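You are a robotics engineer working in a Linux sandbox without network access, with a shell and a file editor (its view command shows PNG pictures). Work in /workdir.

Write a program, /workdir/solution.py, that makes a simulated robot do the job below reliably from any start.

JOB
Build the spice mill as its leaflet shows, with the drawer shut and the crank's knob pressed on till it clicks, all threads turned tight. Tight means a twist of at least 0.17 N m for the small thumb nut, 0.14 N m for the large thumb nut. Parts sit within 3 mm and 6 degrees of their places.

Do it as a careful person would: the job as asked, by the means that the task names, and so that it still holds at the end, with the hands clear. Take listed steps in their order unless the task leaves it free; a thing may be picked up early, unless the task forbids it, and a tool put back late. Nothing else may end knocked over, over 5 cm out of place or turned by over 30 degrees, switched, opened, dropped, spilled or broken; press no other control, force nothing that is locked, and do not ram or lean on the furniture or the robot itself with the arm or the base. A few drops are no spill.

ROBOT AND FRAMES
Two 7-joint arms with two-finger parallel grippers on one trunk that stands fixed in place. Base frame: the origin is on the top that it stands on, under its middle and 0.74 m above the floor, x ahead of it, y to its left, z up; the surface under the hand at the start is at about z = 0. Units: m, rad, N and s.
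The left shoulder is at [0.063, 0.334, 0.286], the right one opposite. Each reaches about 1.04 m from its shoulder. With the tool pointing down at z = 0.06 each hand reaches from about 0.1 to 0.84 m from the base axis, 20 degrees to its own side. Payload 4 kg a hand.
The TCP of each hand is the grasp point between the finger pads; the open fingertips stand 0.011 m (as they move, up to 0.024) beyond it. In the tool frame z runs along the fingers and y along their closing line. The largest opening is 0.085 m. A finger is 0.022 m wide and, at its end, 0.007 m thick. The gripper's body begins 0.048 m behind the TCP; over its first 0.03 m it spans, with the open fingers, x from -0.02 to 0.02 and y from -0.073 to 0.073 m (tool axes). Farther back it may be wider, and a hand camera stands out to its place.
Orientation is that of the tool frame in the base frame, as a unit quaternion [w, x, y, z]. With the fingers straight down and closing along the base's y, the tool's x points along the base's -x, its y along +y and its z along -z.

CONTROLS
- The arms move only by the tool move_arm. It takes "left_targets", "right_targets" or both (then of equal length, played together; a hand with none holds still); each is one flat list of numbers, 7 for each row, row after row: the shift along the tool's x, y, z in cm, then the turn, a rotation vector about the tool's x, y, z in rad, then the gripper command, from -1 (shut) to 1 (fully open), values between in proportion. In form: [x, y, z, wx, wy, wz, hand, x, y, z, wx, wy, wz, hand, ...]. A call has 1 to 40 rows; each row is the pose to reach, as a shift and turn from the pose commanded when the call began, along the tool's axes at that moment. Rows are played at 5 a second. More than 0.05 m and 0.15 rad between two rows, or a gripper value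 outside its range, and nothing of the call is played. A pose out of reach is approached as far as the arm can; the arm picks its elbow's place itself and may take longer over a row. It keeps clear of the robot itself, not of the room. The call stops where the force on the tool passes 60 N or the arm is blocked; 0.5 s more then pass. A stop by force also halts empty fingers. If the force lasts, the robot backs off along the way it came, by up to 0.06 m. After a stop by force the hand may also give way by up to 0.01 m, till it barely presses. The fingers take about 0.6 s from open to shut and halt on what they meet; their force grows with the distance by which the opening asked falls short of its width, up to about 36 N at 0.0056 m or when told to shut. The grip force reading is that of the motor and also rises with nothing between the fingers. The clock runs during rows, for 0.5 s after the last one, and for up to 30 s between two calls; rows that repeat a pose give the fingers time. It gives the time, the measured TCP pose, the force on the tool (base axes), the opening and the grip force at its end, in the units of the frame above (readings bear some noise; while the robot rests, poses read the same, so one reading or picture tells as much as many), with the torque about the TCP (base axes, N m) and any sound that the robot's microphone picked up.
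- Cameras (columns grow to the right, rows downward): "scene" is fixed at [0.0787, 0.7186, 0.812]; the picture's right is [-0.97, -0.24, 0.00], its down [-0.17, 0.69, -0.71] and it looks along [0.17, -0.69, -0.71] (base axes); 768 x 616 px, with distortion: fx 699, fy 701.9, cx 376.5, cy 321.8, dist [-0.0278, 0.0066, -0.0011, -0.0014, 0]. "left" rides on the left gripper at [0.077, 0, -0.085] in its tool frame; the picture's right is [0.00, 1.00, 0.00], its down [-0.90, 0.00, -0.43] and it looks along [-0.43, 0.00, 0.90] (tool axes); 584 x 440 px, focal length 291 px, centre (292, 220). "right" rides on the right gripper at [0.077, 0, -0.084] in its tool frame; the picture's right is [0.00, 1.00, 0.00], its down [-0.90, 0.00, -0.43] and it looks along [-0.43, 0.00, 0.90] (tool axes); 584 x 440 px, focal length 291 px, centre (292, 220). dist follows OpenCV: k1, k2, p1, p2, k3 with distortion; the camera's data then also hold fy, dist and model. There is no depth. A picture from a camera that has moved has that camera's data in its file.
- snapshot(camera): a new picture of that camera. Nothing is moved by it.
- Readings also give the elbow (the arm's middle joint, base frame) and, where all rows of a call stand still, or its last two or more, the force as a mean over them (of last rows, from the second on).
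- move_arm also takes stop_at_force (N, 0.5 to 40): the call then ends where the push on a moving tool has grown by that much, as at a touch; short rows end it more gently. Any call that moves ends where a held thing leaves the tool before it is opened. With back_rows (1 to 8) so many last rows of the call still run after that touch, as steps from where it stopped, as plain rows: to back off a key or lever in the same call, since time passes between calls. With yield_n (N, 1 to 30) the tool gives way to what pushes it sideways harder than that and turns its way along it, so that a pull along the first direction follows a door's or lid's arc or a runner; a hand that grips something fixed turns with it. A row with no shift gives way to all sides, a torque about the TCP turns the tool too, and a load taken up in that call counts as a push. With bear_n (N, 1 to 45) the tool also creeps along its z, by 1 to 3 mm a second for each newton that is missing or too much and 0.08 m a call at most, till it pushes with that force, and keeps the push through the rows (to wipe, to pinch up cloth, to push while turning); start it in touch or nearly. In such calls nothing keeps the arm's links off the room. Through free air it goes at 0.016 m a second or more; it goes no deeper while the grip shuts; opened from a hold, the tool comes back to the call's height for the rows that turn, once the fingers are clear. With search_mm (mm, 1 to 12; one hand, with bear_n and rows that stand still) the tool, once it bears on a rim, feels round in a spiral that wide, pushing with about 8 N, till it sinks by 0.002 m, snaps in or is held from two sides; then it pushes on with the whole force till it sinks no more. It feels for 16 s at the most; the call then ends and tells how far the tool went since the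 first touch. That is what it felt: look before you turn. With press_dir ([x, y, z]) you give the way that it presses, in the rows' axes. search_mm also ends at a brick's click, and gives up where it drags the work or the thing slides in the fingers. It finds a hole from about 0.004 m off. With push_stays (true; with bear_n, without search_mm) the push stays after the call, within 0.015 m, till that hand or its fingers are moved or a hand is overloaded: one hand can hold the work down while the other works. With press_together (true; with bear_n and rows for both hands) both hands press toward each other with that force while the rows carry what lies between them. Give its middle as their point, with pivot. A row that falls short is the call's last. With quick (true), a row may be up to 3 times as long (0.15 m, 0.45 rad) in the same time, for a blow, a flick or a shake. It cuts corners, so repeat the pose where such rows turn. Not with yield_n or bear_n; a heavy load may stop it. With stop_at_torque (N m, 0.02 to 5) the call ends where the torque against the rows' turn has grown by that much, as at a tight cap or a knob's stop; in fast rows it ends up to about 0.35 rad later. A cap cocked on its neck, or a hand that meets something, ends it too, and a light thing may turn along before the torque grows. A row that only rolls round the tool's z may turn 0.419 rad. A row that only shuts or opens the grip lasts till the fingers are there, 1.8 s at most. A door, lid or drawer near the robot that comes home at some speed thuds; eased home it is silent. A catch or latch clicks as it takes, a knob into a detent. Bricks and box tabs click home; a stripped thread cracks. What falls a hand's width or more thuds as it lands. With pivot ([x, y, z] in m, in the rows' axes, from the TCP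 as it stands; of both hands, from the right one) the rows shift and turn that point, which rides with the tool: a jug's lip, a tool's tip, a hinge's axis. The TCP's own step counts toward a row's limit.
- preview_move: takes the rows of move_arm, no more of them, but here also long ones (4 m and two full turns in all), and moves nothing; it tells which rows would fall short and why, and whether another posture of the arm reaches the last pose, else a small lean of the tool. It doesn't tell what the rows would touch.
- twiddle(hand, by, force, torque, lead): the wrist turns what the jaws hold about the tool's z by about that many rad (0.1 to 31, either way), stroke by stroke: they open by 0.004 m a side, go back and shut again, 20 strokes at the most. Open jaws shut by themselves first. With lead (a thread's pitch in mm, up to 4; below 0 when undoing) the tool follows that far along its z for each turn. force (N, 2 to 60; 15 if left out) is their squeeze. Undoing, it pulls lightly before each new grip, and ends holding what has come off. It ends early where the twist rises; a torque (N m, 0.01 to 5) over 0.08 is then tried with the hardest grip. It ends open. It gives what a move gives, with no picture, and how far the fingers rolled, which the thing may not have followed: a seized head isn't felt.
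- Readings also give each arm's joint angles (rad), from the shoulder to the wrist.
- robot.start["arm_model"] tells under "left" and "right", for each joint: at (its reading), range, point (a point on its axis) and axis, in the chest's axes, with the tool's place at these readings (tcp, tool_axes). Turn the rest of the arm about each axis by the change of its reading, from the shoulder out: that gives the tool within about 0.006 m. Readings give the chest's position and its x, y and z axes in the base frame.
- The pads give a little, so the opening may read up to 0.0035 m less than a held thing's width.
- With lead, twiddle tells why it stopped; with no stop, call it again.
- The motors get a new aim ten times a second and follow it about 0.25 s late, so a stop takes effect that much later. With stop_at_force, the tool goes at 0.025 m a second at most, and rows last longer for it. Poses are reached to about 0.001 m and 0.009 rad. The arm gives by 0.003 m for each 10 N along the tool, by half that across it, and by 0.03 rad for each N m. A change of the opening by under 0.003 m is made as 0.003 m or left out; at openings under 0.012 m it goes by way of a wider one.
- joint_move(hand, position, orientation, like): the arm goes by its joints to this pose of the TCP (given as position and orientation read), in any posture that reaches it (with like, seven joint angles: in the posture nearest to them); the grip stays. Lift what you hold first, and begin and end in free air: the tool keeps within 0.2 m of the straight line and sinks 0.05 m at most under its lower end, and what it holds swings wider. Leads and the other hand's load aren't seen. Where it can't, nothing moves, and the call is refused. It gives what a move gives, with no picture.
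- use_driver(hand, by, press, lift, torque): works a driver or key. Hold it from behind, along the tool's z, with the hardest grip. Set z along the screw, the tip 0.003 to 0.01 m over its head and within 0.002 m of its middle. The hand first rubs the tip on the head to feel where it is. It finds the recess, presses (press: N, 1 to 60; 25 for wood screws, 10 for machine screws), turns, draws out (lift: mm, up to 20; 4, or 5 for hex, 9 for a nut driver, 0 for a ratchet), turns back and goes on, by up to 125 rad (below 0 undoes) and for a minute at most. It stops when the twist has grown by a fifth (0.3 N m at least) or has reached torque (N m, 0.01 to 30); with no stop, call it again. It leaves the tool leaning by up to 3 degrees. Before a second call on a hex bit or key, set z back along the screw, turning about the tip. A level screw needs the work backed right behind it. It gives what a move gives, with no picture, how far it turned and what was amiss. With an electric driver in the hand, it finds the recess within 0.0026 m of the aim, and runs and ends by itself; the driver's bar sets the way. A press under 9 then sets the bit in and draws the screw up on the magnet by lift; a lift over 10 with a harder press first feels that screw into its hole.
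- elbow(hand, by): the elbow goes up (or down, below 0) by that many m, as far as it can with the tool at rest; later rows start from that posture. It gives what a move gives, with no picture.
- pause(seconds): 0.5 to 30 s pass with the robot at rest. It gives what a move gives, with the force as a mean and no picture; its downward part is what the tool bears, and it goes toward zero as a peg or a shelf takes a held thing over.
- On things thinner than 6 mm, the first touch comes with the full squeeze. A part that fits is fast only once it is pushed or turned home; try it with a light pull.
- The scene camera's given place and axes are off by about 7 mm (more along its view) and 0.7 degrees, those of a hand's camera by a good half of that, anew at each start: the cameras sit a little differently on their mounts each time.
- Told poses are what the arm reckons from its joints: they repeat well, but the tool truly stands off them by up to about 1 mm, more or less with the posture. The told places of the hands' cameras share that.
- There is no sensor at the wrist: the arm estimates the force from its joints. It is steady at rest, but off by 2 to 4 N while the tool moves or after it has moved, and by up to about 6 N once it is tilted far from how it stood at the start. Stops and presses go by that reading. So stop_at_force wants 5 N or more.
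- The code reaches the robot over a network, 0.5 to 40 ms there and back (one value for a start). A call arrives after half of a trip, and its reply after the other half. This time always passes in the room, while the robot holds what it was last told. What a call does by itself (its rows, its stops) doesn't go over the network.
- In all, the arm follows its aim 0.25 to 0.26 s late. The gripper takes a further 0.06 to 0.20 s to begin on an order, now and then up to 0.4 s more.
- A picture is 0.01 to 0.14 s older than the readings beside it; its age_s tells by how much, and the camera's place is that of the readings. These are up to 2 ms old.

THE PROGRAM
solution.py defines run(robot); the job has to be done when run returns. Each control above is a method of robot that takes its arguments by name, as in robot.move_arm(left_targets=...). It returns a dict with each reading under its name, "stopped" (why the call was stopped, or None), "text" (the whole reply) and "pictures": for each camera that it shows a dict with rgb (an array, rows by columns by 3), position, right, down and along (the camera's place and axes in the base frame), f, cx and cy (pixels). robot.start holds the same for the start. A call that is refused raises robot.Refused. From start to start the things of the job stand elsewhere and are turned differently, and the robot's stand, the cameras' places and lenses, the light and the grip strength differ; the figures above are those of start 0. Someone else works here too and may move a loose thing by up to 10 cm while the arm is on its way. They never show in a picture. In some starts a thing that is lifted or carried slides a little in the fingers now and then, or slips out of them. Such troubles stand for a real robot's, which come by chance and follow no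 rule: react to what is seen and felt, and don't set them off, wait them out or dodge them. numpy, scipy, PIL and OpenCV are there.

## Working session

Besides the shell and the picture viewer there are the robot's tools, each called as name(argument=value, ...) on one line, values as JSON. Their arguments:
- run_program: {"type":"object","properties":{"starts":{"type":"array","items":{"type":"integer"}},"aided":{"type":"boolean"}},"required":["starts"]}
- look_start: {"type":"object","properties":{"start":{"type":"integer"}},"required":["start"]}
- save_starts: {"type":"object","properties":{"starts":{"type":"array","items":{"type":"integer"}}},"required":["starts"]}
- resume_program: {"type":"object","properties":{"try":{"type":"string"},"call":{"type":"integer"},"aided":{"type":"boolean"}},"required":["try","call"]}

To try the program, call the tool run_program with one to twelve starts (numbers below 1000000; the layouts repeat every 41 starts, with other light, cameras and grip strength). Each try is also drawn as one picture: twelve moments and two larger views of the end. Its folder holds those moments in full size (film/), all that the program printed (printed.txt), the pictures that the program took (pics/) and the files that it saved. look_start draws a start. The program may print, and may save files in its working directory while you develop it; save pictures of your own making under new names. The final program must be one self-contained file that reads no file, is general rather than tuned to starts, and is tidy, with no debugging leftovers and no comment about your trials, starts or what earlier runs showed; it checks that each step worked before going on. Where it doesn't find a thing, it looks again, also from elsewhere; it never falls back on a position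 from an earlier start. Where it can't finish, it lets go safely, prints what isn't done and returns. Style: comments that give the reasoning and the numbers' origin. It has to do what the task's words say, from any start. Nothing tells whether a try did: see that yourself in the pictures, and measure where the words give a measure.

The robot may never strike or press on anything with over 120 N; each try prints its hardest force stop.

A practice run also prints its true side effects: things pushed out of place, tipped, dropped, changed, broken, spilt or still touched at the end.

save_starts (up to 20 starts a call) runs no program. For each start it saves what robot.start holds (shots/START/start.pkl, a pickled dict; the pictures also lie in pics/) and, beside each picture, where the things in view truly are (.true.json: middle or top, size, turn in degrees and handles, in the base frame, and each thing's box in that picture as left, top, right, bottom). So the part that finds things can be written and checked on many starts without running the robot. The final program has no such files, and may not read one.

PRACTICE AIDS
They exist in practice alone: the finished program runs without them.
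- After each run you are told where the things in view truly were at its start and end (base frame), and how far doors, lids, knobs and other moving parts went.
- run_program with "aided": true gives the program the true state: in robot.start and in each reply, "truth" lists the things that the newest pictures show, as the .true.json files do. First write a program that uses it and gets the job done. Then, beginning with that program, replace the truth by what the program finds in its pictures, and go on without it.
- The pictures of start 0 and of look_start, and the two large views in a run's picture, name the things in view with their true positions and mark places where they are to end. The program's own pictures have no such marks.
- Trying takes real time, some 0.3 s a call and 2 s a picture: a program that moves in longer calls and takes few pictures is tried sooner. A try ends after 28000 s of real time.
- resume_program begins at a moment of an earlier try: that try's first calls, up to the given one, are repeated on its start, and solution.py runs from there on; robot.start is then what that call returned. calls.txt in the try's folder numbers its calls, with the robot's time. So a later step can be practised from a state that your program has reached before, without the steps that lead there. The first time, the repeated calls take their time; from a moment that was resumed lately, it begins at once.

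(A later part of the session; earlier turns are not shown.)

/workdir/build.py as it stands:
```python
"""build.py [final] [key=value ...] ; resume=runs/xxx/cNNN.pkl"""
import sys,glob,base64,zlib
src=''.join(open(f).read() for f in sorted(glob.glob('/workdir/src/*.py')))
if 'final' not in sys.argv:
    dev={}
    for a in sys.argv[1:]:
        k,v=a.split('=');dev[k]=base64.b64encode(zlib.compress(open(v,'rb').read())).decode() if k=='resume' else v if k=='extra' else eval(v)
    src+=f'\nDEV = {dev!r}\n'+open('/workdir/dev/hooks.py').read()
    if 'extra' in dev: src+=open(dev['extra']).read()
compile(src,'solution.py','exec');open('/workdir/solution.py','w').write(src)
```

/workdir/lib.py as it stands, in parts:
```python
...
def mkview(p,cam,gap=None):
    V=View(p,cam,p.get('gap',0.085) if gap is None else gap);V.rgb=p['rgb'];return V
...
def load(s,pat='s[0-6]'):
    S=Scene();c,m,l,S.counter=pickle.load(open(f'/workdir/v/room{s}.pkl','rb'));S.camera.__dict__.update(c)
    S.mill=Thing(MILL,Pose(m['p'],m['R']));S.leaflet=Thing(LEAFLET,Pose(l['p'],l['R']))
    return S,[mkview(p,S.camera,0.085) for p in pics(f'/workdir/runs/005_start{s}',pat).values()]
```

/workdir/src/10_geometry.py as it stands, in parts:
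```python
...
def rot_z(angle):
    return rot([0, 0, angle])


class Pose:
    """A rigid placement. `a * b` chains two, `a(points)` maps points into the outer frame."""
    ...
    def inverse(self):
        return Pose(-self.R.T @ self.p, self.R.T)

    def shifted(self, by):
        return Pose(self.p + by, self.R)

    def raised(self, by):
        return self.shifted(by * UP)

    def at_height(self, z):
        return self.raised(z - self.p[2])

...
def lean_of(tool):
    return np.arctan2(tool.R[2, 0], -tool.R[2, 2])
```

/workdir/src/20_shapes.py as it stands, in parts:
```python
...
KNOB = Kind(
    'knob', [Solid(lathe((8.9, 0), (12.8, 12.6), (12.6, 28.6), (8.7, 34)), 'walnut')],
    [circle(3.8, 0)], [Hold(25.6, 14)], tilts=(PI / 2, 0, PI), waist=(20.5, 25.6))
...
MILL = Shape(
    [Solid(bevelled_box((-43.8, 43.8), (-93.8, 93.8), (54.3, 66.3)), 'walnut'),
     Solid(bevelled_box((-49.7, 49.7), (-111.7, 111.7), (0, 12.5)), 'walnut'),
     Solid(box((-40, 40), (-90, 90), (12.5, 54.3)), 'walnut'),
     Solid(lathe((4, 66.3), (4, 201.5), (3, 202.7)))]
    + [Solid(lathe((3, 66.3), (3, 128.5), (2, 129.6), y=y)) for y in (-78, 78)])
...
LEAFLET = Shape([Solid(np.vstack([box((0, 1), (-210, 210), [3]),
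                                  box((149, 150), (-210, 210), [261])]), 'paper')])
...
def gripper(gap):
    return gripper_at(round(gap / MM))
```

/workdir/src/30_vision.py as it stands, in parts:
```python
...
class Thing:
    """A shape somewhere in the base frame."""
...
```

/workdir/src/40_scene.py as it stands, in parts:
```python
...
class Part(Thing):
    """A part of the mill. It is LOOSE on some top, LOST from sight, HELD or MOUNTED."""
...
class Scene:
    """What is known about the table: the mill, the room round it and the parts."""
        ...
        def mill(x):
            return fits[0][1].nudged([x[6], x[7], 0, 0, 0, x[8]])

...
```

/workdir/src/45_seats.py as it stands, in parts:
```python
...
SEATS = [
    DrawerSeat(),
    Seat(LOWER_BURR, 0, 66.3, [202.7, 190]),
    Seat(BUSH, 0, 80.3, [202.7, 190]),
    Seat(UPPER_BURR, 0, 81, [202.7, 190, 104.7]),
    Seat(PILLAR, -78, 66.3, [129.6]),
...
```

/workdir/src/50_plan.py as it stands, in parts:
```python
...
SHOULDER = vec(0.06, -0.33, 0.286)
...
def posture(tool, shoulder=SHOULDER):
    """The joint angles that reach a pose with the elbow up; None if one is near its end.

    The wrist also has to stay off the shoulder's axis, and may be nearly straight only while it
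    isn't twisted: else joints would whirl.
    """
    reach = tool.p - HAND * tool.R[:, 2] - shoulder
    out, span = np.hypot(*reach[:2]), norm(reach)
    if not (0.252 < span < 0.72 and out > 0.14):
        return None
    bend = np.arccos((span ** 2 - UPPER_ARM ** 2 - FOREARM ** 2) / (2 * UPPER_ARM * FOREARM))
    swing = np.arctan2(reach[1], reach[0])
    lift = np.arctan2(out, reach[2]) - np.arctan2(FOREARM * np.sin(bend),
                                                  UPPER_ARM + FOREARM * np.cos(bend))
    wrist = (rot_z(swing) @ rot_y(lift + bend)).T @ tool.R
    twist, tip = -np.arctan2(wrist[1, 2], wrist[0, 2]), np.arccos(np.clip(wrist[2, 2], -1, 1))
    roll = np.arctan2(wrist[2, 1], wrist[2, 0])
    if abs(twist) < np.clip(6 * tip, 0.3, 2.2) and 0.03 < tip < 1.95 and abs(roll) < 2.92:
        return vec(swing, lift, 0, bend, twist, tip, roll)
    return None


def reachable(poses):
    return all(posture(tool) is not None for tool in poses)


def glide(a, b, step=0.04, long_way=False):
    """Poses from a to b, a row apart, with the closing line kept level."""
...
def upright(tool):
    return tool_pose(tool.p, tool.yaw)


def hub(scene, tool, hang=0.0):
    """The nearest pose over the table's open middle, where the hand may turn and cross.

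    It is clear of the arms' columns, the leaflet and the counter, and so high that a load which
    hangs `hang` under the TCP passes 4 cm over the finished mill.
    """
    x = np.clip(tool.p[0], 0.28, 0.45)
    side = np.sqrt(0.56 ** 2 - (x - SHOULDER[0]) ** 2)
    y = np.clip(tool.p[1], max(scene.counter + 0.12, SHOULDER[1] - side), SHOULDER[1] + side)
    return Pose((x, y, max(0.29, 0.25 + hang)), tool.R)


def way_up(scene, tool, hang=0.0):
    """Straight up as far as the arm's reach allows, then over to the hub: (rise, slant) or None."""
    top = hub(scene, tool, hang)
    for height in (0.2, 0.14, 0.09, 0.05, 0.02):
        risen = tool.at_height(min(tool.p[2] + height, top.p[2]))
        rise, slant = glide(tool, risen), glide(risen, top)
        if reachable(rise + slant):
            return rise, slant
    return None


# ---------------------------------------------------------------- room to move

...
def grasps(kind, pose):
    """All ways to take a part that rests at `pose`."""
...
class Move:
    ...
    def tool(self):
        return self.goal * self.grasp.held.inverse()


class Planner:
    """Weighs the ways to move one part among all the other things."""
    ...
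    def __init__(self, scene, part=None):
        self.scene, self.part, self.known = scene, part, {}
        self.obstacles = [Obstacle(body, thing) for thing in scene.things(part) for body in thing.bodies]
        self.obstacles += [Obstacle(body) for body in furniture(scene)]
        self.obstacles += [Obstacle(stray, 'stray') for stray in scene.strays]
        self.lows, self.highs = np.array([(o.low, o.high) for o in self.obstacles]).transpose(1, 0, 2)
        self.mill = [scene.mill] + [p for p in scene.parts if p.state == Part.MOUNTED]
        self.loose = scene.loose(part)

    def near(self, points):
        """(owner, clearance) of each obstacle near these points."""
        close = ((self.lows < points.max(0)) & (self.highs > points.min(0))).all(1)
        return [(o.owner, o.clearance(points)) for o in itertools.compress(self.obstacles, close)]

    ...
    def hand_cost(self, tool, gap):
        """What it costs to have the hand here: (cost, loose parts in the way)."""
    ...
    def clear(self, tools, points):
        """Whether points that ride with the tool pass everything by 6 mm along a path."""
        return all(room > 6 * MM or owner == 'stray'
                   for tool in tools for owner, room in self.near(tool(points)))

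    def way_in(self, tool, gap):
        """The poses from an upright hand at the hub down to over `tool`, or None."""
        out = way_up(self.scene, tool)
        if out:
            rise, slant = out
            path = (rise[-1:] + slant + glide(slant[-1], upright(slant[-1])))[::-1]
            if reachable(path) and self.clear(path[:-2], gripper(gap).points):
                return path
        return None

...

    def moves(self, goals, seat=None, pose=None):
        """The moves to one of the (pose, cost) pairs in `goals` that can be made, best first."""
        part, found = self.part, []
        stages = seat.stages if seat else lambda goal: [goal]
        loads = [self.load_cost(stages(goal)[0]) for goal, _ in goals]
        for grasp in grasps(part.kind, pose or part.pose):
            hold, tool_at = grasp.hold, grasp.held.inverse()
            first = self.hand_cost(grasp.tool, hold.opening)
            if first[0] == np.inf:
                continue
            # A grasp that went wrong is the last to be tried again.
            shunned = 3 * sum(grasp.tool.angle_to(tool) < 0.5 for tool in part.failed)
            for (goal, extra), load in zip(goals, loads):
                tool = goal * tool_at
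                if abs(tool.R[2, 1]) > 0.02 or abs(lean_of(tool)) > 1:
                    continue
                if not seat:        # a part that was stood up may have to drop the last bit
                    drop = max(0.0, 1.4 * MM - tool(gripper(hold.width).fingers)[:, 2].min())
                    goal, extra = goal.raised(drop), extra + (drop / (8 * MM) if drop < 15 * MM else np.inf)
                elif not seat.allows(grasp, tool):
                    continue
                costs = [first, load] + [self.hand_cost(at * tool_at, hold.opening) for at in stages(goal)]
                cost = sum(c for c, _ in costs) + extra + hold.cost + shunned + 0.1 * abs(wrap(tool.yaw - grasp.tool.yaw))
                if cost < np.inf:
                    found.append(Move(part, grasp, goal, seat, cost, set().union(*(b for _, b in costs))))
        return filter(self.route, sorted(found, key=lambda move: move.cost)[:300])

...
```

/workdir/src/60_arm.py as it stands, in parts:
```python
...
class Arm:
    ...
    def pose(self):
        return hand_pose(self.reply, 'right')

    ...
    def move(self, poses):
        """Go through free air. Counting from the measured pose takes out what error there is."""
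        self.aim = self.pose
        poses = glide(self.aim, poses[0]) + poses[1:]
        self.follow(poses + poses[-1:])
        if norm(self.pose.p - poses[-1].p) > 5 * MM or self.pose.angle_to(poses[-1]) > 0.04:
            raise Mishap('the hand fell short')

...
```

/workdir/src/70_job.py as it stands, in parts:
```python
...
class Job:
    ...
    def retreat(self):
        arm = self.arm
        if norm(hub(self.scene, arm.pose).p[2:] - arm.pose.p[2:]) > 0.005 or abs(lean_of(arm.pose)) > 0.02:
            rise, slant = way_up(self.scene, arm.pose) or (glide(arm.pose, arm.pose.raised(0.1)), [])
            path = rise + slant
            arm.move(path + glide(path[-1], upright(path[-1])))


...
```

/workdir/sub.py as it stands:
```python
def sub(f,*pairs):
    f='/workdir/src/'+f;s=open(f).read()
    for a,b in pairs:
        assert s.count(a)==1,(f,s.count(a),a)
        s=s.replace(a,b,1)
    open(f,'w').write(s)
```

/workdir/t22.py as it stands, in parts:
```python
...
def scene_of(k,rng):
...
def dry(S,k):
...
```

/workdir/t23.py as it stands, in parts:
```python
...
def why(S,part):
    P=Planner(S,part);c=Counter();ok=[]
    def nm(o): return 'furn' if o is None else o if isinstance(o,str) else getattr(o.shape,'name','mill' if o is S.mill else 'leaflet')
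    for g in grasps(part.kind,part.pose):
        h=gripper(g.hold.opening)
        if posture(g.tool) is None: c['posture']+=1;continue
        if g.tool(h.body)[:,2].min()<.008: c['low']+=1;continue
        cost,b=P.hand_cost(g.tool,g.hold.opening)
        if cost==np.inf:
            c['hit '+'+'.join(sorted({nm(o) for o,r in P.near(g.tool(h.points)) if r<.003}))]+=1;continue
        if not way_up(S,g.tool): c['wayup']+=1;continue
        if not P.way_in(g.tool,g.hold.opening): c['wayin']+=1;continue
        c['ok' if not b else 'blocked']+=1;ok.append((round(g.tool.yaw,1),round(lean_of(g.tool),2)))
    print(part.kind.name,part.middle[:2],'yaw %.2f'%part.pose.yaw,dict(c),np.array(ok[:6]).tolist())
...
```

```bash
cd /workdir && cut -c1-230 runs/015_start5/log.txt
```

```text
  1 t12.4 joint_move {'hand': 'left', 'like': [0.96, 0.05, 0.0, 1.35, -0.0, 1.74, 2.18]} [410.4, -466.3, 437.4] yaw -0.000 lean 0.000 F[0.1, -0.1, 0.0] g85.1 q[0.3, 0.2, 0.9, 1.3, -0.1, 1.7, -2.6]  
  2 t13.1 move_arm  [410.4, -466.3, 437.4] yaw -0.000 lean 0.000 n1 err [0.0, 0.0, 0.0] 0.000 F[0.1, -0.2, 0.1] g85.1 q[0.3, 0.2, 0.9, 1.3, -0.1, 1.7, -2.6]  
  3 PIC
find_mill True [337.2, -80.5, 0.0] yaw 0.006 up [0.0, 0.0, 1.0] 
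  4 t14.0 move_arm  [410.4, -466.3, 437.4] yaw -0.000 lean 0.000 n1 err [0.0, 0.0, 0.0] 0.000 F[0.2, -0.1, 0.1] g85.1 q[0.3, 0.2, 0.9, 1.3, -0.1, 1.7, -2.6]  
  5 t30.5 joint_move {'hand': 'right', 'like': [0.73, 0.14, 0.0, 1.34, -0.0, 1.66, 2.91]} [337.5, -80.4, 420.1] yaw 0.499 lean -0.000 F[-2.2, -1.8, 0.0] g85.1 q[0.7, 0.1, -0.1, 1.3, 0.0, 1.7, 2.9]  
  6 PIC
  7 t31.3 move_arm  [337.6, -80.4, 420.0] yaw 0.499 lean -0.000 n1 err [0.1, 0.0, -0.1] 0.000 F[-2.1, -1.8, 0.1] g85.1 q[0.7, 0.1, -0.1, 1.3, 0.0, 1.7, 2.9]  
  8 t33.8 joint_move {'hand': 'right', 'like': [0.87, 0.82, 0.0, 0.63, -0.0, 1.69, 2.27]} [459.4, 145.1, 300.3] yaw -0.000 lean 0.000 F[-1.9, -1.5, 3.3] g85.1 q[0.9, 0.8, -0.0, 0.6, 0.0, 1.7, 2.3]  
  9 PIC
  10 t34.6 move_arm  [459.3, 144.9, 299.8] yaw -0.000 lean 0.000 n1 err [-0.1, -0.2, -0.5] 0.000 F[-1.9, -1.6, 2.5] g85.1 q[0.9, 0.8, -0.0, 0.6, 0.0, 1.7, 2.3]  
  11 t36.9 joint_move {'hand': 'right', 'like': [0.53, 0.46, 0.0, 1.28, -0.0, 1.4, 2.62]} [489.5, -80.6, 299.8] yaw 0.000 lean -0.002 F[-0.2, -1.2, 2.5] g85.1 q[0.5, 0.5, -0.0, 1.3, 0.0, 1.4, 2.6]  
  12 PIC
  13 t37.6 move_arm  [489.9, -80.4, 299.7] yaw -0.000 lean 0.000 n1 err [0.4, 0.2, -0.1] 0.003 F[-0.5, -1.4, 2.5] g85.1 q[0.5, 0.5, -0.0, 1.3, 0.0, 1.4, 2.6]  
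  14 t39.6 joint_move {'hand': 'right', 'like': [0.07, 0.26, 0.0, 1.58, -0.0, 1.3, 2.92]} [469.4, -300.8, 300.1] yaw -0.148 lean -0.002 F[-1.5, -0.4, 0.6] g85.1 q[0.1, 0.3, 0.0, 1.6, -0.0, 1.3, 2.9]  
  15 PIC
  16 t40.3 move_arm  [469.6, -300.3, 300.1] yaw -0.148 lean -0.002 n1 err [0.2, 0.5, 0.0] 0.000 F[-1.3, -0.3, 0.5] g85.1 q[0.1, 0.3, 0.0, 1.6, -0.0, 1.3, 2.9]  
  17 t49.4 joint_move {'hand': 'right', 'like': [-0.0, -0.25, 0.0, 2.09, -0.0, 1.3, 0.0]} [259.8, -330.2, 300.4] yaw -3.138 lean 0.002 F[-1.1, -0.7, 1.2] g85.1 q[-0.0, -0.2, -0.0, 2.1, 0.0, 1.3, 0.0]  
  18 PIC
  19 t50.1 move_arm  [259.9, -330.3, 300.4] yaw -3.138 lean 0.002 n1 err [0.1, -0.1, 0.0] 0.000 F[-1.1, -0.8, 1.2] g85.1 q[-0.0, -0.2, -0.0, 2.1, 0.0, 1.3, 0.0]  
  20 t53.5 joint_move {'hand': 'right', 'like': [0.92, 0.04, 0.0, 1.85, -0.0, 1.26, -0.92]} [250.1, -80.3, 299.9] yaw -3.140 lean 0.000 F[-1.1, -0.5, 1.3] g85.1 q[0.7, 0.0, -0.2, 1.8, 0.0, 1.3, -0.9]  
  21 PIC
  22 t54.2 move_arm  [250.0, -80.3, 299.9] yaw -3.140 lean 0.000 n1 err [-0.1, 0.0, 0.0] 0.000 F[-1.1, -0.4, 1.3] g85.1 q[0.7, 0.0, -0.2, 1.8, 0.0, 1.3, -0.9]  
  23 t56.9 joint_move {'hand': 'right', 'like': [1.24, 0.6, 0.0, 1.05, -0.0, 1.49, -1.24]} [240.0, 189.5, 299.7] yaw 3.140 lean -0.004 F[-1.7, -0.3, 2.4] g85.1 q[1.2, 0.6, -0.0, 1.1, 0.0, 1.5, -1.2]  
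  24 PIC
calibrate True [344.9, -57.0, 0.0] yaw -0.002 up [0.0, 0.0, 1.0] fix [1.2, 3.3, 4.0, -1.8, -2.6, 4.4] 
find_room True [500.9, 32.9, 0.0] yaw -0.083 up [0.0, 0.0, 1.0] -0.43883644137819255 (5.5s)
search hopper floor 0.000 q 0.83 [350.4, 177.8, 0.0] yaw 1.570 up [0.0, 0.0, 1.0] (12.5s)
search drawer floor 0.000 q 0.68 [105.6, 220.7, 0.0] yaw 1.761 up [0.0, 0.0, 1.0] (8.5s)
search lid floor 0.000 q 0.69 [179.5, 91.1, 0.0] yaw -0.045 up [0.0, 0.0, 1.0] 
search burr ring floor 0.000 q 0.81 [223.8, -36.8, 0.0] yaw -0.004 up [0.0, 0.0, 1.0] 
search crank floor 0.000 q 0.72 [406.4, -257.3, 0.0] yaw -1.912 up [0.0, 0.0, 1.0] (13.2s)
search upper burr floor 0.000 q 0.58 [528.0, -317.8, 0.0] yaw 0.656 up [0.0, 0.0, 1.0] (4.6s)
search lower burr floor 0.000 q 0.78 [156.8, -186.1, 0.0] yaw -0.009 up [0.0, 0.0, 1.0] 
search large thumb nut floor 0.000 q 0.77 [508.5, -397.5, 0.0] yaw -0.078 up [0.0, 0.0, 1.0] 
search knob floor 0.000 q 0.84 [282.4, -255.0, 12.8] yaw 0.434 up [0.907, 0.421, 0.0] 
search washer floor 0.000 q 0.89 [201.7, 182.3, 0.0] yaw -0.005 up [0.0, 0.0, 1.0] 
search washer floor 0.000 q 0.89 [258.6, 95.8, 0.0] yaw 0.004 up [0.0, 0.0, 1.0] 
search small thumb nut floor 0.000 q 0.86 [443.9, 120.6, 0.0] yaw 0.049 up [0.0, 0.0, 1.0] 
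search small thumb nut floor 0.000 q 0.86 [450.7, 291.8, 0.0] yaw 0.003 up [0.0, 0.0, 1.0] 
search copper bush floor 0.000 q 0.83 [427.9, -167.2, 0.0] yaw -0.019 up [0.0, 0.0, 1.0] 
search pillar floor 0.000 q 0.66 [264.0, -187.3, 0.0] yaw 0.050 up [0.0, 0.0, 1.0] 
search pillar floor 0.000 q 0.65 [444.4, 29.6, 0.0] yaw 0.030 up [0.0, 0.0, 1.0] 
search collar floor 0.000 q 0.71 [161.0, -298.1, 0.0] yaw 0.018 up [0.0, 0.0, 1.0] 
==== 0 place drawer call 24 t 57
  25 t88.2 move_arm  [280.0, 185.0, 290.2] yaw 3.138 lean -0.000 n4 err [0.0, 0.0, 0.2] 0.003 F[-0.2, -0.3, 1.1] g85.1 q[1.2, 0.6, -0.0, 1.0, 0.0, 1.5, -1.2]  
MOVE burr ring ASIDE cost 0.30 hold 58.0 from [223.2, -35.6, 38.4] yaw 2.094 lean 0.250 to [484.9, -235.6, 38.4] yaw 1.571 lean 0.250 
  26 t92.1 joint_move {'hand': 'right', 'like': [0.93, 0.17, 0.0, 1.73, -0.0, 1.24, -1.98]} [279.7, -36.2, 289.8] yaw 2.090 lean -0.001 F[1.0, -0.6, 2.0] g85.1 q[1.0, 0.2, 0.0, 1.7, -0.0, 1.2, -2.0]  
  27 t94.6 move_arm  [222.8, -35.7, 98.3] yaw 2.098 lean 0.255 n10 err [-0.4, -0.1, -0.1] 0.009 F[-1.4, 0.0, 2.2] g70.3 q[1.2, 0.5, -0.0, 2.0, 0.3, 0.8, -2.5]  
  28 PIC
refit burr ring q 0.70 moved [-0.2, -0.6, 0.0] 0.006 
  29 t95.6 move_arm  [223.9, -35.9, 98.7] yaw 2.097 lean 0.246 n2 err [1.0, 0.3, 0.3] 0.005 F[-0.4, 0.3, 2.4] g70.0 q[1.2, 0.5, -0.0, 2.0, 0.3, 0.8, -2.5]  
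  30 t99.1 move_arm {'stop_at_force': 10} [223.0, -35.6, 38.7] yaw 2.097 lean 0.246 n15 err [0.1, 0.6, 0.3] 0.005 F[-1.3, -0.1, 2.4] g70.0 q[1.2, 0.6, 0.0, 2.1, 0.3, 0.6, -2.5]  
  31 t100.7 move_arm  [223.2, -35.7, 38.6] yaw 2.097 lean 0.250 n1 err [0.3, 0.5, 0.2] 0.004 F[-0.3, 0.7, 2.3] g57.7 q[1.2, 0.6, 0.0, 2.1, 0.3, 0.6, -2.6]  
  32 t101.6 move_arm  [222.9, -35.7, 58.8] yaw 2.098 lean 0.249 n2 err [-0.0, 0.5, 0.4] 0.006 F[-0.7, -2.2, 0.1] g57.7 q[1.2, 0.6, 0.0, 2.1, 0.3, 0.7, -2.5]  
  33 t105.5 move_arm  [485.7, -237.1, 237.0] yaw 1.568 lean 0.249 n17 err [0.8, -1.5, -1.4] 0.004 F[-0.6, -2.1, -1.1] g57.7 q[0.6, 0.4, 0.3, 1.6, 0.1, 1.2, -1.9]  
  34 t107.2 move_arm  [483.4, -235.2, 68.8] yaw 1.567 lean 0.249 n6 err [-1.4, 0.1, 0.2] 0.011 F[1.3, -0.2, -2.2] g57.7 q[0.6, 0.7, 0.3, 1.8, 0.1, 0.8, -2.0]  
  35 t109.5 move_arm {'stop_at_force': 7} [483.7, -234.5, 38.6] yaw 1.569 lean 0.250 n9 err [-1.1, 0.8, 1.0] 0.008 F[0.5, -1.0, 0.9] g57.7 q[0.6, 0.7, 0.3, 1.8, 0.1, 0.7, -2.0]  
let_go [139.0, -178.8, 0.0] yaw -0.530 up [0.008, -0.001, 1.0]
  36 t110.5 move_arm  [483.6, -234.5, 37.5] yaw 1.577 lean 0.250 n1 err [-1.2, 0.8, -0.1] 0.007 F[0.2, -0.8, 1.2] g70.3 q[0.6, 0.7, 0.3, 1.8, 0.1, 0.7, -2.0]  
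  37 t111.4 move_arm  [483.4, -234.6, 58.2] yaw 1.579 lean 0.249 n2 err [-1.4, 0.7, 0.6] 0.006 F[0.6, 0.2, 0.2] g70.3 q[0.6, 0.7, 0.3, 1.8, 0.1, 0.7, -2.0]  
  38 t112.3 move_arm  [485.4, -235.7, 87.2] yaw 1.569 lean 0.250 n2 err [0.6, -0.4, -0.4] 0.006 F[-0.9, -1.2, 1.5] g70.3 q[0.6, 0.6, 0.3, 1.8, 0.1, 0.8, -2.0]  
  39 PIC
refit burr ring q 0.71 moved [-1.3, 0.2, 0.0] 0.036 
  40 t114.6 move_arm  [449.0, -236.2, 290.0] yaw 1.571 lean -0.003 n9 err [-1.0, -0.5, 0.0] 0.003 F[-0.4, -0.9, 1.0] g70.3 q[0.5, 0.2, 0.3, 1.6, -0.1, 1.3, -1.7]  
MOVE drawer seat cost 1.19 hold 55.4 from [109.7, 199.1, 37.8] yaw 1.761 lean 0.000 to [218.9, -56.7, 53.8] yaw -0.002 lean 0.000 
  41 t117.8 joint_move {'hand': 'right', 'like': [1.17, 0.63, 0.0, 1.03, -0.0, 1.49, -2.55]} [280.1, 184.8, 289.6] yaw 1.758 lean 0.001 F[0.9, -1.9, 3.0] g70.3 q[1.2, 0.6, 0.0, 1.0, -0.0, 1.5, -2.5]  
  42 t120.7 move_arm  [110.0, 198.6, 97.7] yaw 1.766 lean -0.000 n12 err [0.3, -0.5, -0.1] 0.006 F[-1.8, -1.5, 1.9] g67.2 q[1.5, 0.7, 0.0, 1.5, -0.0, 0.9, -2.8]  
  43 PIC
refit drawer q 0.11 moved [-7.0, 6.4, 0.0] 0.029 
  44 t123.7 move_arm  [279.0, 185.3, 291.0] yaw 1.766 lean -0.001 n12 err [-1.0, 0.3, 1.0] 0.007 F[-1.6, -1.2, 2.0] g67.2 q[1.2, 0.6, 0.1, 1.0, -0.0, 1.5, -2.5]  
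HUNT drawer [105.6, 220.7, 0.0] yaw 1.761 up [0.0, 0.0, 1.0]
  45 t124.6 move_arm  [279.1, 185.3, 291.0] yaw 1.766 lean -0.001 n1 err [-0.9, 0.3, 1.0] 0.007 F[-1.4, -1.3, 1.9] g85.1 q[1.2, 0.6, 0.1, 1.0, -0.0, 1.5, -2.5]  
  46 t125.9 joint_move {'hand': 'right', 'like': [1.24, 0.47, 0.0, 1.27, -0.0, 1.4, -2.62]} [219.3, 141.9, 300.0] yaw 1.766 lean -0.003 F[-0.1, 0.1, 1.4] g85.1 q[1.3, 0.5, 0.0, 1.3, -0.0, 1.4, -2.6]  
  47 PIC
  48 t126.6 move_arm  [219.8, 142.1, 299.5] yaw 1.766 lean -0.002 n1 err [0.5, 0.2, -0.5] 0.002 F[0.2, -0.3, 0.8] g85.1 q[1.3, 0.5, 0.0, 1.3, -0.0, 1.4, -2.6]  
  49 t131.7 joint_move {'hand': 'right', 'like': [1.3, 0.71, 0.0, 0.85, -0.0, 1.59, -1.1]} [219.8, 236.4, 299.7] yaw -2.949 lean -0.002 F[-0.4, -2.0, 2.9] g85.1 q[1.3, 0.7, -0.0, 0.8, 0.0, 1.6, -1.1]  
  50 PIC
search drawer floor 0.000 q 0.71 [15.0, 218.2, 0.0] yaw 1.700 up [0.0, 0.0, 1.0] 
  51 t138.4 move_arm  [280.6, 184.9, 290.6] yaw -2.949 lean 0.001 n5 err [0.6, -0.1, 0.6] 0.006 F[0.1, 2.2, 1.5] g85.1 q[1.1, 0.6, -0.0, 1.0, 0.0, 1.5, -1.0]  
END 138.4
```

View /workdir/runs/015_start5/film.png

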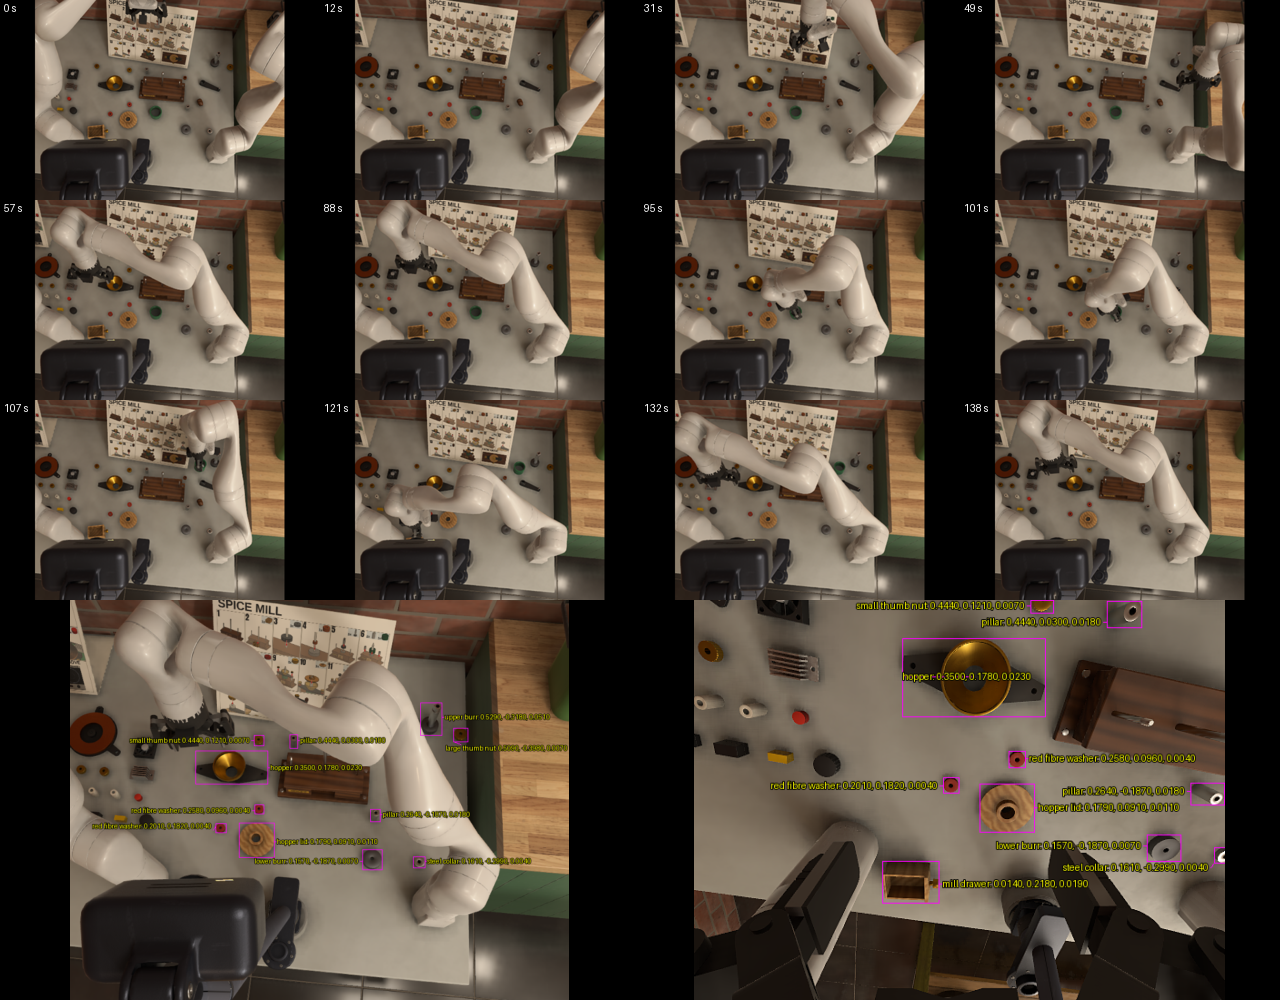

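```bash
cd /workdir && cat >> lib.py <<'EOF'
def _un(d): return None if d is None else Pose(d[0],np.array(d[1]))
def scene_from(d):
    S=Scene();S.camera.__dict__.update({k:np.array(v) if isinstance(v,list) else v for k,v in d['camera'].items()})
    S.mill=d['mill'] and Thing(MILL,_un(d['mill']));S.leaflet=d['leaflet'] and Thing(LEAFLET,_un(d['leaflet']));S.counter=d['counter']
    for p,e in zip(S.parts,d['parts']): p.pose,p.state,p.fell=_un(e['pose']),e['state'],e['fell']
    S.strays=[np.array(s) for s in d['strays']];S.d=d;return S
def shot(run,n,S=None):
    """(scene, view) of picture n in a run folder"""
    d=pickle.load(open(f'/workdir/runs/{run}/p{n:03d}.pkl','rb'));p=dict(d['pic']);p['rgb']=cv2.imdecode(np.frombuffer(p['rgb'],'u1'),1)
    S=S or scene_from(d['state']);V=mkview(p,S.camera,d['gap']);V.truth=d['truth'];V.held=_un(d['state']['held']);return S,V
def part_of(S,name,i=0): return [p for p in S.parts if p.kind.name.startswith(name)][i]
def save(name,im):
    from PIL import Image
    (im if hasattr(im,'save') else Image.fromarray(np.asarray(im).astype('u1'))).save('/workdir/v/'+name)
EOF
cat zoom.py; cat > t27.py <<'EOF'
exec(open('t23.py').read().split("if __name__")[0])
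S,V=shot('015_start5',50);p=part_of(S,'drawer');p.pose=Pose((.015,.2182,0),rot_z(1.7));p.state=Part.LOOSE
why(S,p)
P=Planner(S,p)
for g in grasps(p.kind,p.pose):
    q=posture(g.tool);h=gripper(g.hold.opening)
    print('%.1f'%(g.hold.width*1e3),round(g.tool.yaw,2),round(lean_of(g.tool),2),q is not None and np.round(q,1),P.hand_cost(g.tool,g.hold.opening)[0],[(type(o).__name__,round(r*1e3)) for o,r in P.near(g.tool(h.points)) if r<.003],bool(way_up(S,g.tool)),bool(P.way_in(g.tool,g.hold.opening))) if q is not None else 0
EOF
python t27.py
```

```text
import cv2,numpy as np
def zoom(rgb,box,s=4,gamma=0.7,pts=None,grid=True):
    x0,y0,x1,y1=[int(v) for v in box]
    M=np.array([[s,0,-x0*s+(s-1)/2],[0,s,-y0*s+(s-1)/2]],float)
    a=cv2.warpAffine(np.ascontiguousarray(rgb[:,:,::-1]),M,((x1-x0)*s,(y1-y0)*s),flags=cv2.INTER_CUBIC)
    a=(255*(a/255.)**gamma).astype('uint8')
    if pts is not None:
        for u,v in pts:
            if abs(u)<2000 and abs(v)<2000: cv2.circle(a,(int(round((u-x0)*s+(s-1)/2)),int(round((v-y0)*s+(s-1)/2))),1,(0,255,0),-1)
    if grid:
        for u in range((x0//20+1)*20,x1,20): cv2.putText(a,str(u),(int((u-x0)*s)-10,10),0,0.35,(0,255,255));cv2.line(a,(int((u-x0)*s+s//2),12),(int((u-x0)*s+s//2),18),(0,255,255))
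        for v in range((y0//20+1)*20,y1,20): cv2.putText(a,str(v),(0,int((v-y0)*s)+4),0,0.35,(0,255,255));cv2.line(a,(24,int((v-y0)*s+s//2)),(30,int((v-y0)*s+s//2)),(0,255,255))
    return a
def tile(ims,cols,out):
    h=max(i.shape[0] for i in ims);w=max(i.shape[1] for i in ims)
    W=np.zeros((h*((len(ims)+cols-1)//cols),w*cols,3),'uint8')
    for k,i in enumerate(ims): W[h*(k//cols):h*(k//cols)+i.shape[0],w*(k%cols):w*(k%cols)+i.shape[1]]=i
    cv2.imwrite(out,W)
drawer [0.015 0.218] yaw 1.70 {'posture': 42, 'hit furn': 24, 'ok': 15, 'wayup': 4, 'wayin': 5} [[-1.4, 0.25], [-3.0, 0.0], [0.1, 0.0], [-3.0, 0.25], [0.1, 0.25], [-3.0, -0.25]]
55.4 -1.44 0.0 [ 1.7  0.8  0.   1.5 -0.   0.8  0. ] inf [('NoneType', -17)] True False
55.4 -1.44 0.25 [ 1.6  0.7  0.   1.8 -0.   0.3  0.1] 0.6001190340825909 [] True True
55.4 -1.44 -0.25 [1.7 1.  0.  1.2 0.  1.2 0. ] inf [('NoneType', -47)] True False
55.4 -1.44 -0.45 [1.7 1.1 0.  0.9 0.  1.6 0. ] inf [('NoneType', -56)] False False
6.0 -3.01 0.0 [ 1.7  0.8  0.   1.6 -0.   0.8 -1.5] 0.0 [] True True
6.0 0.13 0.0 [ 1.7  0.8  0.   1.6 -0.   0.8  1.6] 0.0 [] True True
6.0 -3.01 0.25 [ 1.8  0.8  0.   1.6  0.3  0.8 -1.9] 0.125 [] True True
6.0 0.13 0.25 [ 1.5  0.8  0.   1.5 -0.3  0.9  2. ] 0.4414661071109939 [] True True
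6.0 -3.01 -0.25 [ 1.5  0.8  0.   1.5 -0.3  0.9 -1.2] 0.4414661071109939 [] True True
6.0 0.13 -0.25 [1.8 0.8 0.  1.6 0.3 0.8 1.2] 0.125 [] True True
6.0 -3.01 0.45 [ 1.9  0.9  0.   1.5  0.6  0.9 -2.2] 0.225 [] True True
6.0 0.13 0.45 [ 1.4  0.9  0.   1.5 -0.5  1.   2.2] 0.8023292310793156 [] True True
6.0 -3.01 -0.45 [ 1.4  0.9  0.   1.5 -0.5  1.  -0.9] 0.8023292310793156 [] True True
6.0 0.13 -0.45 [1.9 0.9 0.  1.5 0.6 0.9 1. ] 0.225 [] True True
6.0 -3.01 0.65 [ 2.   0.9  0.   1.5  0.7  1.1 -2.3] 0.32499999999999996 [] True True
6.0 0.13 0.65 [ 1.3  1.   0.   1.4 -0.7  1.2  2.4] 0.9051591141108899 [] False False
6.0 -3.01 -0.65 [ 1.3  1.   0.   1.4 -0.7  1.2 -0.8] 0.9051591141108899 [] False False
6.0 0.13 -0.65 [2.  0.9 0.  1.5 0.7 1.1 0.8] 0.32499999999999996 [] True True
6.0 -3.01 0.8 [ 2.1  1.   0.   1.4  0.8  1.2 -2.4] 0.4 [] True True
6.0 0.13 0.8 [ 1.2  1.   0.   1.3 -0.7  1.3  2.4] 0.9836844714484217 [] False False
6.0 -3.01 -0.8 [ 1.2  1.   0.   1.3 -0.7  1.3 -0.7] 0.9836844714484217 [] False False
6.0 0.13 -0.8 [2.1 1.  0.  1.4 0.8 1.2 0.7] 0.4 [] True True
3.6 -3.01 0.0 [ 1.7  0.9  0.   1.3 -0.   1.  -1.5] inf [('NoneType', -45)] True False
3.6 0.13 0.0 [ 1.7  0.9  0.   1.3 -0.   1.   1.6] inf [('NoneType', -30)] True False
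3.6 -3.01 0.25 [ 1.8  0.9  0.   1.2  0.3  1.  -1.8] inf [('NoneType', -39)] True False
3.6 0.13 0.25 [ 1.5  1.   0.   1.2 -0.3  1.   1.9] inf [('NoneType', -53)] True False
3.6 -3.01 -0.25 [ 1.5  1.   0.   1.2 -0.3  1.  -1.2] inf [('NoneType', -53)] True False
3.6 0.13 -0.25 [1.8 0.9 0.  1.2 0.3 1.  1.3] inf [('NoneType', -7)] True False
3.6 -3.01 0.45 [ 1.9  1.   0.   1.2  0.5  1.1 -2. ] inf [('NoneType', -12)] True False
3.6 0.13 0.45 [ 1.4  1.   0.   1.2 -0.5  1.1  2.1] inf [('NoneType', -59)] True False
3.6 -3.01 -0.45 [ 1.4  1.   0.   1.2 -0.5  1.1 -1.1] inf [('NoneType', -59)] True False
3.6 0.13 -0.45 [1.9 1.  0.  1.2 0.5 1.1 1.1] inf [('NoneType', 2)] True False
3.6 -3.01 0.65 [ 2.   1.1  0.   1.2  0.7  1.2 -2.2] 1.283595606053931 [] True False
3.6 0.13 0.65 [ 1.3  1.1  0.   1.1 -0.6  1.3  2.2] inf [('NoneType', -59)] False False
3.6 -3.01 -0.65 [ 1.3  1.1  0.   1.1 -0.6  1.3 -0.9] inf [('NoneType', -59)] False False
3.6 0.13 -0.65 [2.  1.1 0.  1.2 0.7 1.2 0.9] 0.9192737947756081 [] True False
3.6 -3.01 0.8 [ 2.   1.1  0.   1.1  0.8  1.3 -2.3] 0.8263081961928493 [] True False
3.6 0.13 0.8 [ 1.3  1.2  0.   1.  -0.7  1.4  2.3] inf [('NoneType', -59)] False False
3.6 -3.01 -0.8 [ 1.3  1.2  0.   1.  -0.7  1.4 -0.9] inf [('NoneType', -59)] False False
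3.6 0.13 -0.8 [2.  1.1 0.  1.1 0.8 1.3 0.9] 0.8263081961928493 [] True False
3.6 -1.44 0.0 [ 1.6  0.9  0.   1.4 -0.   0.9  0.1] inf [('NoneType', -46)] True False
3.6 -1.44 0.25 [ 1.6  0.7  0.   1.7 -0.1  0.4  0.2] inf [('NoneType', -26)] True False
3.6 -1.44 -0.25 [1.6 1.  0.  1.  0.  1.3 0.1] inf [('NoneType', -59)] True False
3.6 -1.44 -0.45 [1.6 1.2 0.  0.6 0.  1.7 0.1] inf [('NoneType', -59)] False False
3.6 -1.44 0.0 [ 1.7  0.9  0.   1.4 -0.   0.9  0. ] inf [('NoneType', -19)] True False
3.6 -1.44 0.25 [ 1.7  0.7  0.   1.7 -0.   0.4  0. ] 0.7646721813252684 [] True False
3.6 -1.44 -0.25 [1.7 1.  0.  1.1 0.  1.3 0. ] inf [('NoneType', -29)] True False
3.6 -1.44 -0.45 [1.7 1.2 0.  0.7 0.  1.7 0. ] inf [('NoneType', -28)] False False
```

```bash
cd /workdir && python - <<'EOF'
from sub import sub
s=open('src/50_plan.py').read()
i=s.index("def way_up(");j=s.index("# ---------------------------------------------------------------- room to move")
s=s[:i]+'''def ways_up(scene, tool, hang=0.0):
    """Ways to the hub, best first: straight up as far as the arm's reach allows, then over.

    Each begins at the top of its rise. A step aside there leads round a column.
    """
    top = hub(scene, tool, hang)
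    for aside, height in itertools.product((0, -0.05, 0.05), (0.2, 0.14, 0.09, 0.05, 0.02)):
        risen = tool.at_height(min(tool.p[2] + height, top.p[2]))
        via = risen.shifted((0, aside, 0))
        path = [risen] + bool(aside) * glide(risen, via) + glide(via, top)
        if reachable(glide(tool, risen) + path):
            yield path


'''+s[j:]
i=s.index("    def way_in(self");j=s.index("    def moves(self")
s=s[:i]+'''    def way_up(self, tool, points, hang=0.0):
        """The best of the `ways_up` on which these points are clear, or None."""
        return next((path for path in ways_up(self.scene, tool, hang) if self.clear(path[1:], points)), None)

    def way_in(self, tool, gap):
        """The poses from an upright hand at the hub down to over `tool`, or None."""
        path = self.way_up(tool, gripper(gap).points)
        turn = path and glide(path[-1], upright(path[-1]))
        return (path + turn)[::-1] if path and reachable(turn) else None

    def route(self, move):
        """Fill in the move's paths; says whether there are any."""
        grasp, load = move.grasp, move.grasp.held(self.part.kind.filling)
        points = np.vstack([gripper(grasp.hold.width).points, load])
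        hang = max(-(load @ tool.R[2]).min() for tool in (grasp.tool, move.tool))
        if grasp not in self.ways:
            self.ways[grasp] = self.way_in(grasp.tool, grasp.hold.opening)
        move.way_in = self.ways[grasp]
        out = move.way_in and self.way_up(grasp.tool, points, hang)
        back = out and self.way_up(move.tool, points, hang)
        for long_way in (False, True) if back else ():
            across = glide(out[-1], back[-1], long_way=long_way)
            if reachable(across) and self.clear(across, points):
                move.way_over = out + across + back[-2::-1]
                return True
        return False

'''+s[j:]
open('src/50_plan.py','w').write(s)
sub('50_plan.py',("self.scene, self.part, self.known = scene, part, {}","self.scene, self.part, self.known, self.ways = scene, part, {}, {}"),
("""    The wrist also has to stay off the shoulder's axis, and may be nearly straight only while it
    isn't twisted: else joints would whirl.
""","""    The wrist also has to stay off the shoulder's axis, and may be nearly straight only while it
    isn't twisted: else joints would whirl. Swung past 1.47 rad, the arm would near the mast.
"""),
("""    if not (0.252 < span < 0.72 and out > 0.14):
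        return None
""","""    swing = np.arctan2(reach[1], reach[0])
    if not (0.252 < span < 0.72 and out > 0.14 and (swing < 1.47 or out < 0.24)):
        return None
"""),
("""FOREARM))
    swing = np.arctan2(reach[1], reach[0])
""","""FOREARM))
"""))
sub('70_job.py',("""            rise, slant = way_up(self.scene, arm.pose) or (glide(arm.pose, arm.pose.raised(0.1)), [])
            path = rise + slant
""","""            path = Planner(self.scene).way_up(arm.pose, gripper(arm.gap).points) or [arm.pose.raised(0.1)]
"""))
EOF
sed -i 's/if not way_up(S,g.tool)/if not next(ways_up(S,g.tool),None)/' t23.py
cat > t27.py <<'EOF'
exec(open('t23.py').read().split("if __name__")[0])
S,V=shot('015_start5',50);p=part_of(S,'drawer');p.pose=Pose((.015,.2182,0),rot_z(1.7));p.state=Part.LOOSE
why(S,p);V=True;dry(S,5)
for k in (15,19):
    S=scene_of(k,np.random.default_rng(k));p=part_of(S,'knob');print(S.mill.pose.p,S.mill.pose.yaw,(S.mill.pose.inverse()*p.pose).p,p.pose.R[:,2]);why(S,p)
    for q,seat in [(q,next(s for s in SEATS if s.kind is q.kind)) for q in S.parts if q.kind is not KNOB]: q.pose=seat.pose(S);q.state=Part.MOUNTED
    why(S,p)
EOF
export OMP_NUM_THREADS=1 OPENBLAS_NUM_THREADS=1; python t27.py
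```

```text
drawer [0.015 0.218] yaw 1.70 {'posture': 78, 'ok': 2, 'wayup': 4, 'hit furn': 6} [[0.1, 0.45], [-3.0, -0.45]]
5 [ 0.34 -0.06] !!drawer [0.015 0.218] lower b(c1.2 l-0.65 y2.9) copper (c1.2 l0.45 y-0.8) upper b(c0.1 l0.00 y1.6) pillar(c0.0 l0.00 y-2.4) pillar(c0.3 l-0.25 y-2.1) burr ri(c0.7 l0.65 y-1.0) hopper(c0.7 l-0.65 y2.1) washer(c0.7 l-0.25 y1.6) washer(c0.7 l-0.25 y-1.6) small t(c0.2 l0.00 y-0.6) >small thu small t(c0.4 l0.00 y-0.0) lid(c0.0 l0.00 y-2.1) crank(c0.7 l0.25 y1.6) collar(c0.9 l-0.65 y3.1) >large thu large t(c0.0 l0.00 y0.1) >knob knob(c0.9 l0.80 y-1.3) | 12s max 3
[ 0.391 -0.196  0.   ] 0.007888431283203937 [-0.05  -0.099  0.013] [-0.839  0.545  0.   ]
knob [ 0.327 -0.286] yaw 2.57 {'hit mill': 106, 'posture': 120, 'low': 1, 'hit mill+upper burr': 8, 'hit burr ring+mill': 3} []
knob [ 0.327 -0.286] yaw 2.57 {'hit crank+hopper+lid+mill': 6, 'posture': 120, 'hit crank+hopper+lid+mill+pillar+small thumb nut+washer': 21, 'hit crank+hopper+mill+pillar+small thumb nut+washer': 26, 'low': 1, 'hit crank+hopper+mill+small thumb nut+washer': 2, 'hit crank+mill+small thumb nut+washer': 2, 'hit burr ring+crank+hopper+lid+mill+small thumb nut+washer': 5, 'hit burr ring+crank+hopper+lid+mill+small thumb nut': 1, 'hit burr ring+crank+hopper+lid+lower burr+mill+pillar+small thumb nut+upper burr+washer': 4, 'hit burr ring+crank+hopper+lid+mill+pillar+small thumb nut+upper burr+washer': 1, 'hit burr ring+crank+drawer+hopper+lid+lower burr+mill+pillar+small thumb nut+upper burr+washer': 1, 'hit collar+crank+hopper+large thumb nut+lid+mill+small thumb nut+upper burr+washer': 2, 'hit collar+crank+hopper+large thumb nut+lid+mill+small thumb nut+upper burr': 2, 'hit collar+crank+hopper+large thumb nut+lid+mill+pillar+small thumb nut+upper burr+washer': 4, 'hit burr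 ring+collar+crank+drawer+hopper+large thumb nut+lid+lower burr+mill+pillar+small thumb nut+upper burr+washer': 1, 'hit burr ring+collar+crank+hopper+large thumb nut+lid+mill+pillar+small thumb nut+upper burr+washer': 2, 'hit burr ring+collar+copper bush+crank+drawer+hopper+large thumb nut+lid+lower burr+mill+pillar+small thumb nut+upper burr+washer': 8, 'hit collar+crank+hopper+large thumb nut+lid+mill+upper burr': 2, 'hit burr ring+collar+copper bush+crank+hopper+large thumb nut+lid+mill+pillar+small thumb nut+upper burr+washer': 2, 'hit burr ring+collar+copper bush+crank+hopper+large thumb nut+lid+lower burr+mill+pillar+small thumb nut+upper burr+washer': 2, 'hit collar+crank+hopper+large thumb nut+lid+mill+pillar+small thumb nut+washer': 4, 'hit burr ring+crank+hopper+large thumb nut+lid+lower burr+mill+pillar+small thumb nut+upper burr+washer': 3, 'hit burr ring+crank+hopper+lid+mill': 2, 'hit burr ring+drawer+hopper+lid+mill': 4, 'hit hopper+mill': 3, 'hit mill': 5, 'hit burr ring+crank+hopper+lid+mill+pillar+small thumb nut+washer': 1, 'hit burr ring+collar+crank+hopper+large thumb nut+lid+lower burr+mill+pillar+small thumb nut+upper burr+washer': 1} []
[ 0.395 -0.104  0.   ] 0.009342184903219449 [-0.064 -0.12   0.013] [0.157 0.988 0.   ]
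knob [ 0.334 -0.208] yaw 1.41 {'hit mill+upper burr': 37, 'hit mill': 106, 'low': 2, 'posture': 86, 'hit furn+mill': 1, 'hit burr ring+mill+upper burr': 6} []
knob [ 0.334 -0.208] yaw 1.41 {'hit crank+hopper+mill+small thumb nut+washer': 2, 'hit crank+hopper+lid+mill+pillar+small thumb nut+washer': 15, 'hit mill': 28, 'hit burr ring+collar+crank+hopper+large thumb nut+lid+mill+pillar+small thumb nut+upper burr+washer': 10, 'hit burr ring+collar+copper bush+crank+drawer+hopper+large thumb nut+lid+lower burr+mill+pillar+small thumb nut+upper burr+washer': 11, 'low': 2, 'hit crank+hopper+lid+mill+small thumb nut+washer': 7, 'posture': 86, 'hit burr ring+collar+crank+drawer+hopper+large thumb nut+lid+mill+pillar+small thumb nut+upper burr+washer': 3, 'hit furn+mill': 1, 'hit crank+hopper+mill': 2, 'hit burr ring+collar+crank+hopper+large thumb nut+lid+mill+pillar+small thumb nut+washer': 2, 'hit burr ring+collar+crank+drawer+hopper+large thumb nut+lid+lower burr+mill+pillar+small thumb nut+upper burr+washer': 2, 'hit crank+hopper+mill+pillar+small thumb nut+washer': 32, 'hit burr ring+crank+hopper+lid+mill+pillar+small thumb nut+washer': 4, 'hit burr ring+crank+hopper+lid+lower burr+mill+upper burr': 4, 'hit crank+mill': 7, 'hit hopper+mill': 5, 'hit crank+mill+small thumb nut+washer': 1, 'hit crank+hopper+lid+mill+small thumb nut': 2, 'hit burr ring+crank+drawer+hopper+large thumb nut+lid+lower burr+mill+pillar+small thumb nut+upper burr+washer': 1, 'hit burr ring+crank+hopper+large thumb nut+lid+lower burr+mill+pillar+small thumb nut+upper burr+washer': 1, 'hit crank+hopper+large thumb nut+lid+mill': 2, 'hit burr ring+collar+copper bush+crank+hopper+large thumb nut+lid+mill+small thumb nut+upper burr+washer': 1, 'hit burr ring+collar+copper bush+crank+hopper+large thumb nut+lid+mill+small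 thumb nut+upper burr': 1, 'hit burr ring+collar+copper bush+crank+hopper+large thumb nut+lid+lower burr+mill+pillar+small thumb nut+upper burr+washer': 2, 'hit crank+hopper+lid+mill': 2, 'hit burr ring+crank+drawer+hopper+lid+lower burr+mill+upper burr': 2} []
```

```bash
cd /workdir && python - <<'EOF'
from sub import sub
sub('50_plan.py',("""    y = np.clip(tool.p[1], max(scene.counter + 0.12, SHOULDER[1] - side), SHOULDER[1] + side)
    return Pose((x, y, max(0.29, 0.25 + hang)), tool.R)
""","""    y = np.clip(tool.p[1], max(scene.counter + 0.12, SHOULDER[1] - side), SHOULDER[1] + side)
    # A leaning hand has its wrist farther out, and may have to come nearer to the shoulder.
    hubs = [Pose((x, SHOULDER[1] + share * (y - SHOULDER[1]), max(0.29, 0.25 + hang)), tool.R)
            for share in (1, 0.85, 0.7, 0.5)]
    return next((pose for pose in hubs if reachable([pose])), hubs[0])
"""))
EOF
sed -i '/^for k in (15,19)/,$d' t27.py; export OMP_NUM_THREADS=1 OPENBLAS_NUM_THREADS=1; python t27.py; python build.py no_twiddle=1
```

```text
drawer [0.015 0.218] yaw 1.70 {'posture': 78, 'ok': 6, 'hit furn': 6} [[0.1, 0.45], [-3.0, -0.45], [0.1, 0.65], [-3.0, -0.65], [0.1, 0.8], [-3.0, -0.8]]
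5 [ 0.34 -0.06] >drawer drawer(c1.3 l-0.45 y-1.6 h6) lower b(c1.2 l-0.65 y2.9) copper (c1.2 l0.45 y-0.8) upper b(c0.1 l0.00 y1.6) pillar(c0.0 l0.00 y-2.4) pillar(c0.3 l-0.25 y-2.1) burr ri(c0.7 l0.65 y-1.0) hopper(c0.7 l0.65 y2.1) washer(c0.7 l-0.25 y1.6) washer(c0.7 l-0.25 y-1.6) small t(c0.2 l0.00 y-0.6) >small thu small t(c0.4 l0.00 y-0.0) lid(c0.0 l0.00 y-2.1) crank(c0.7 l0.25 y1.6) collar(c0.9 l-0.65 y-2.4) >large thu large t(c0.0 l0.00 y0.1) >knob knob(c0.9 l0.80 y-1.3) | 12s max 3
```

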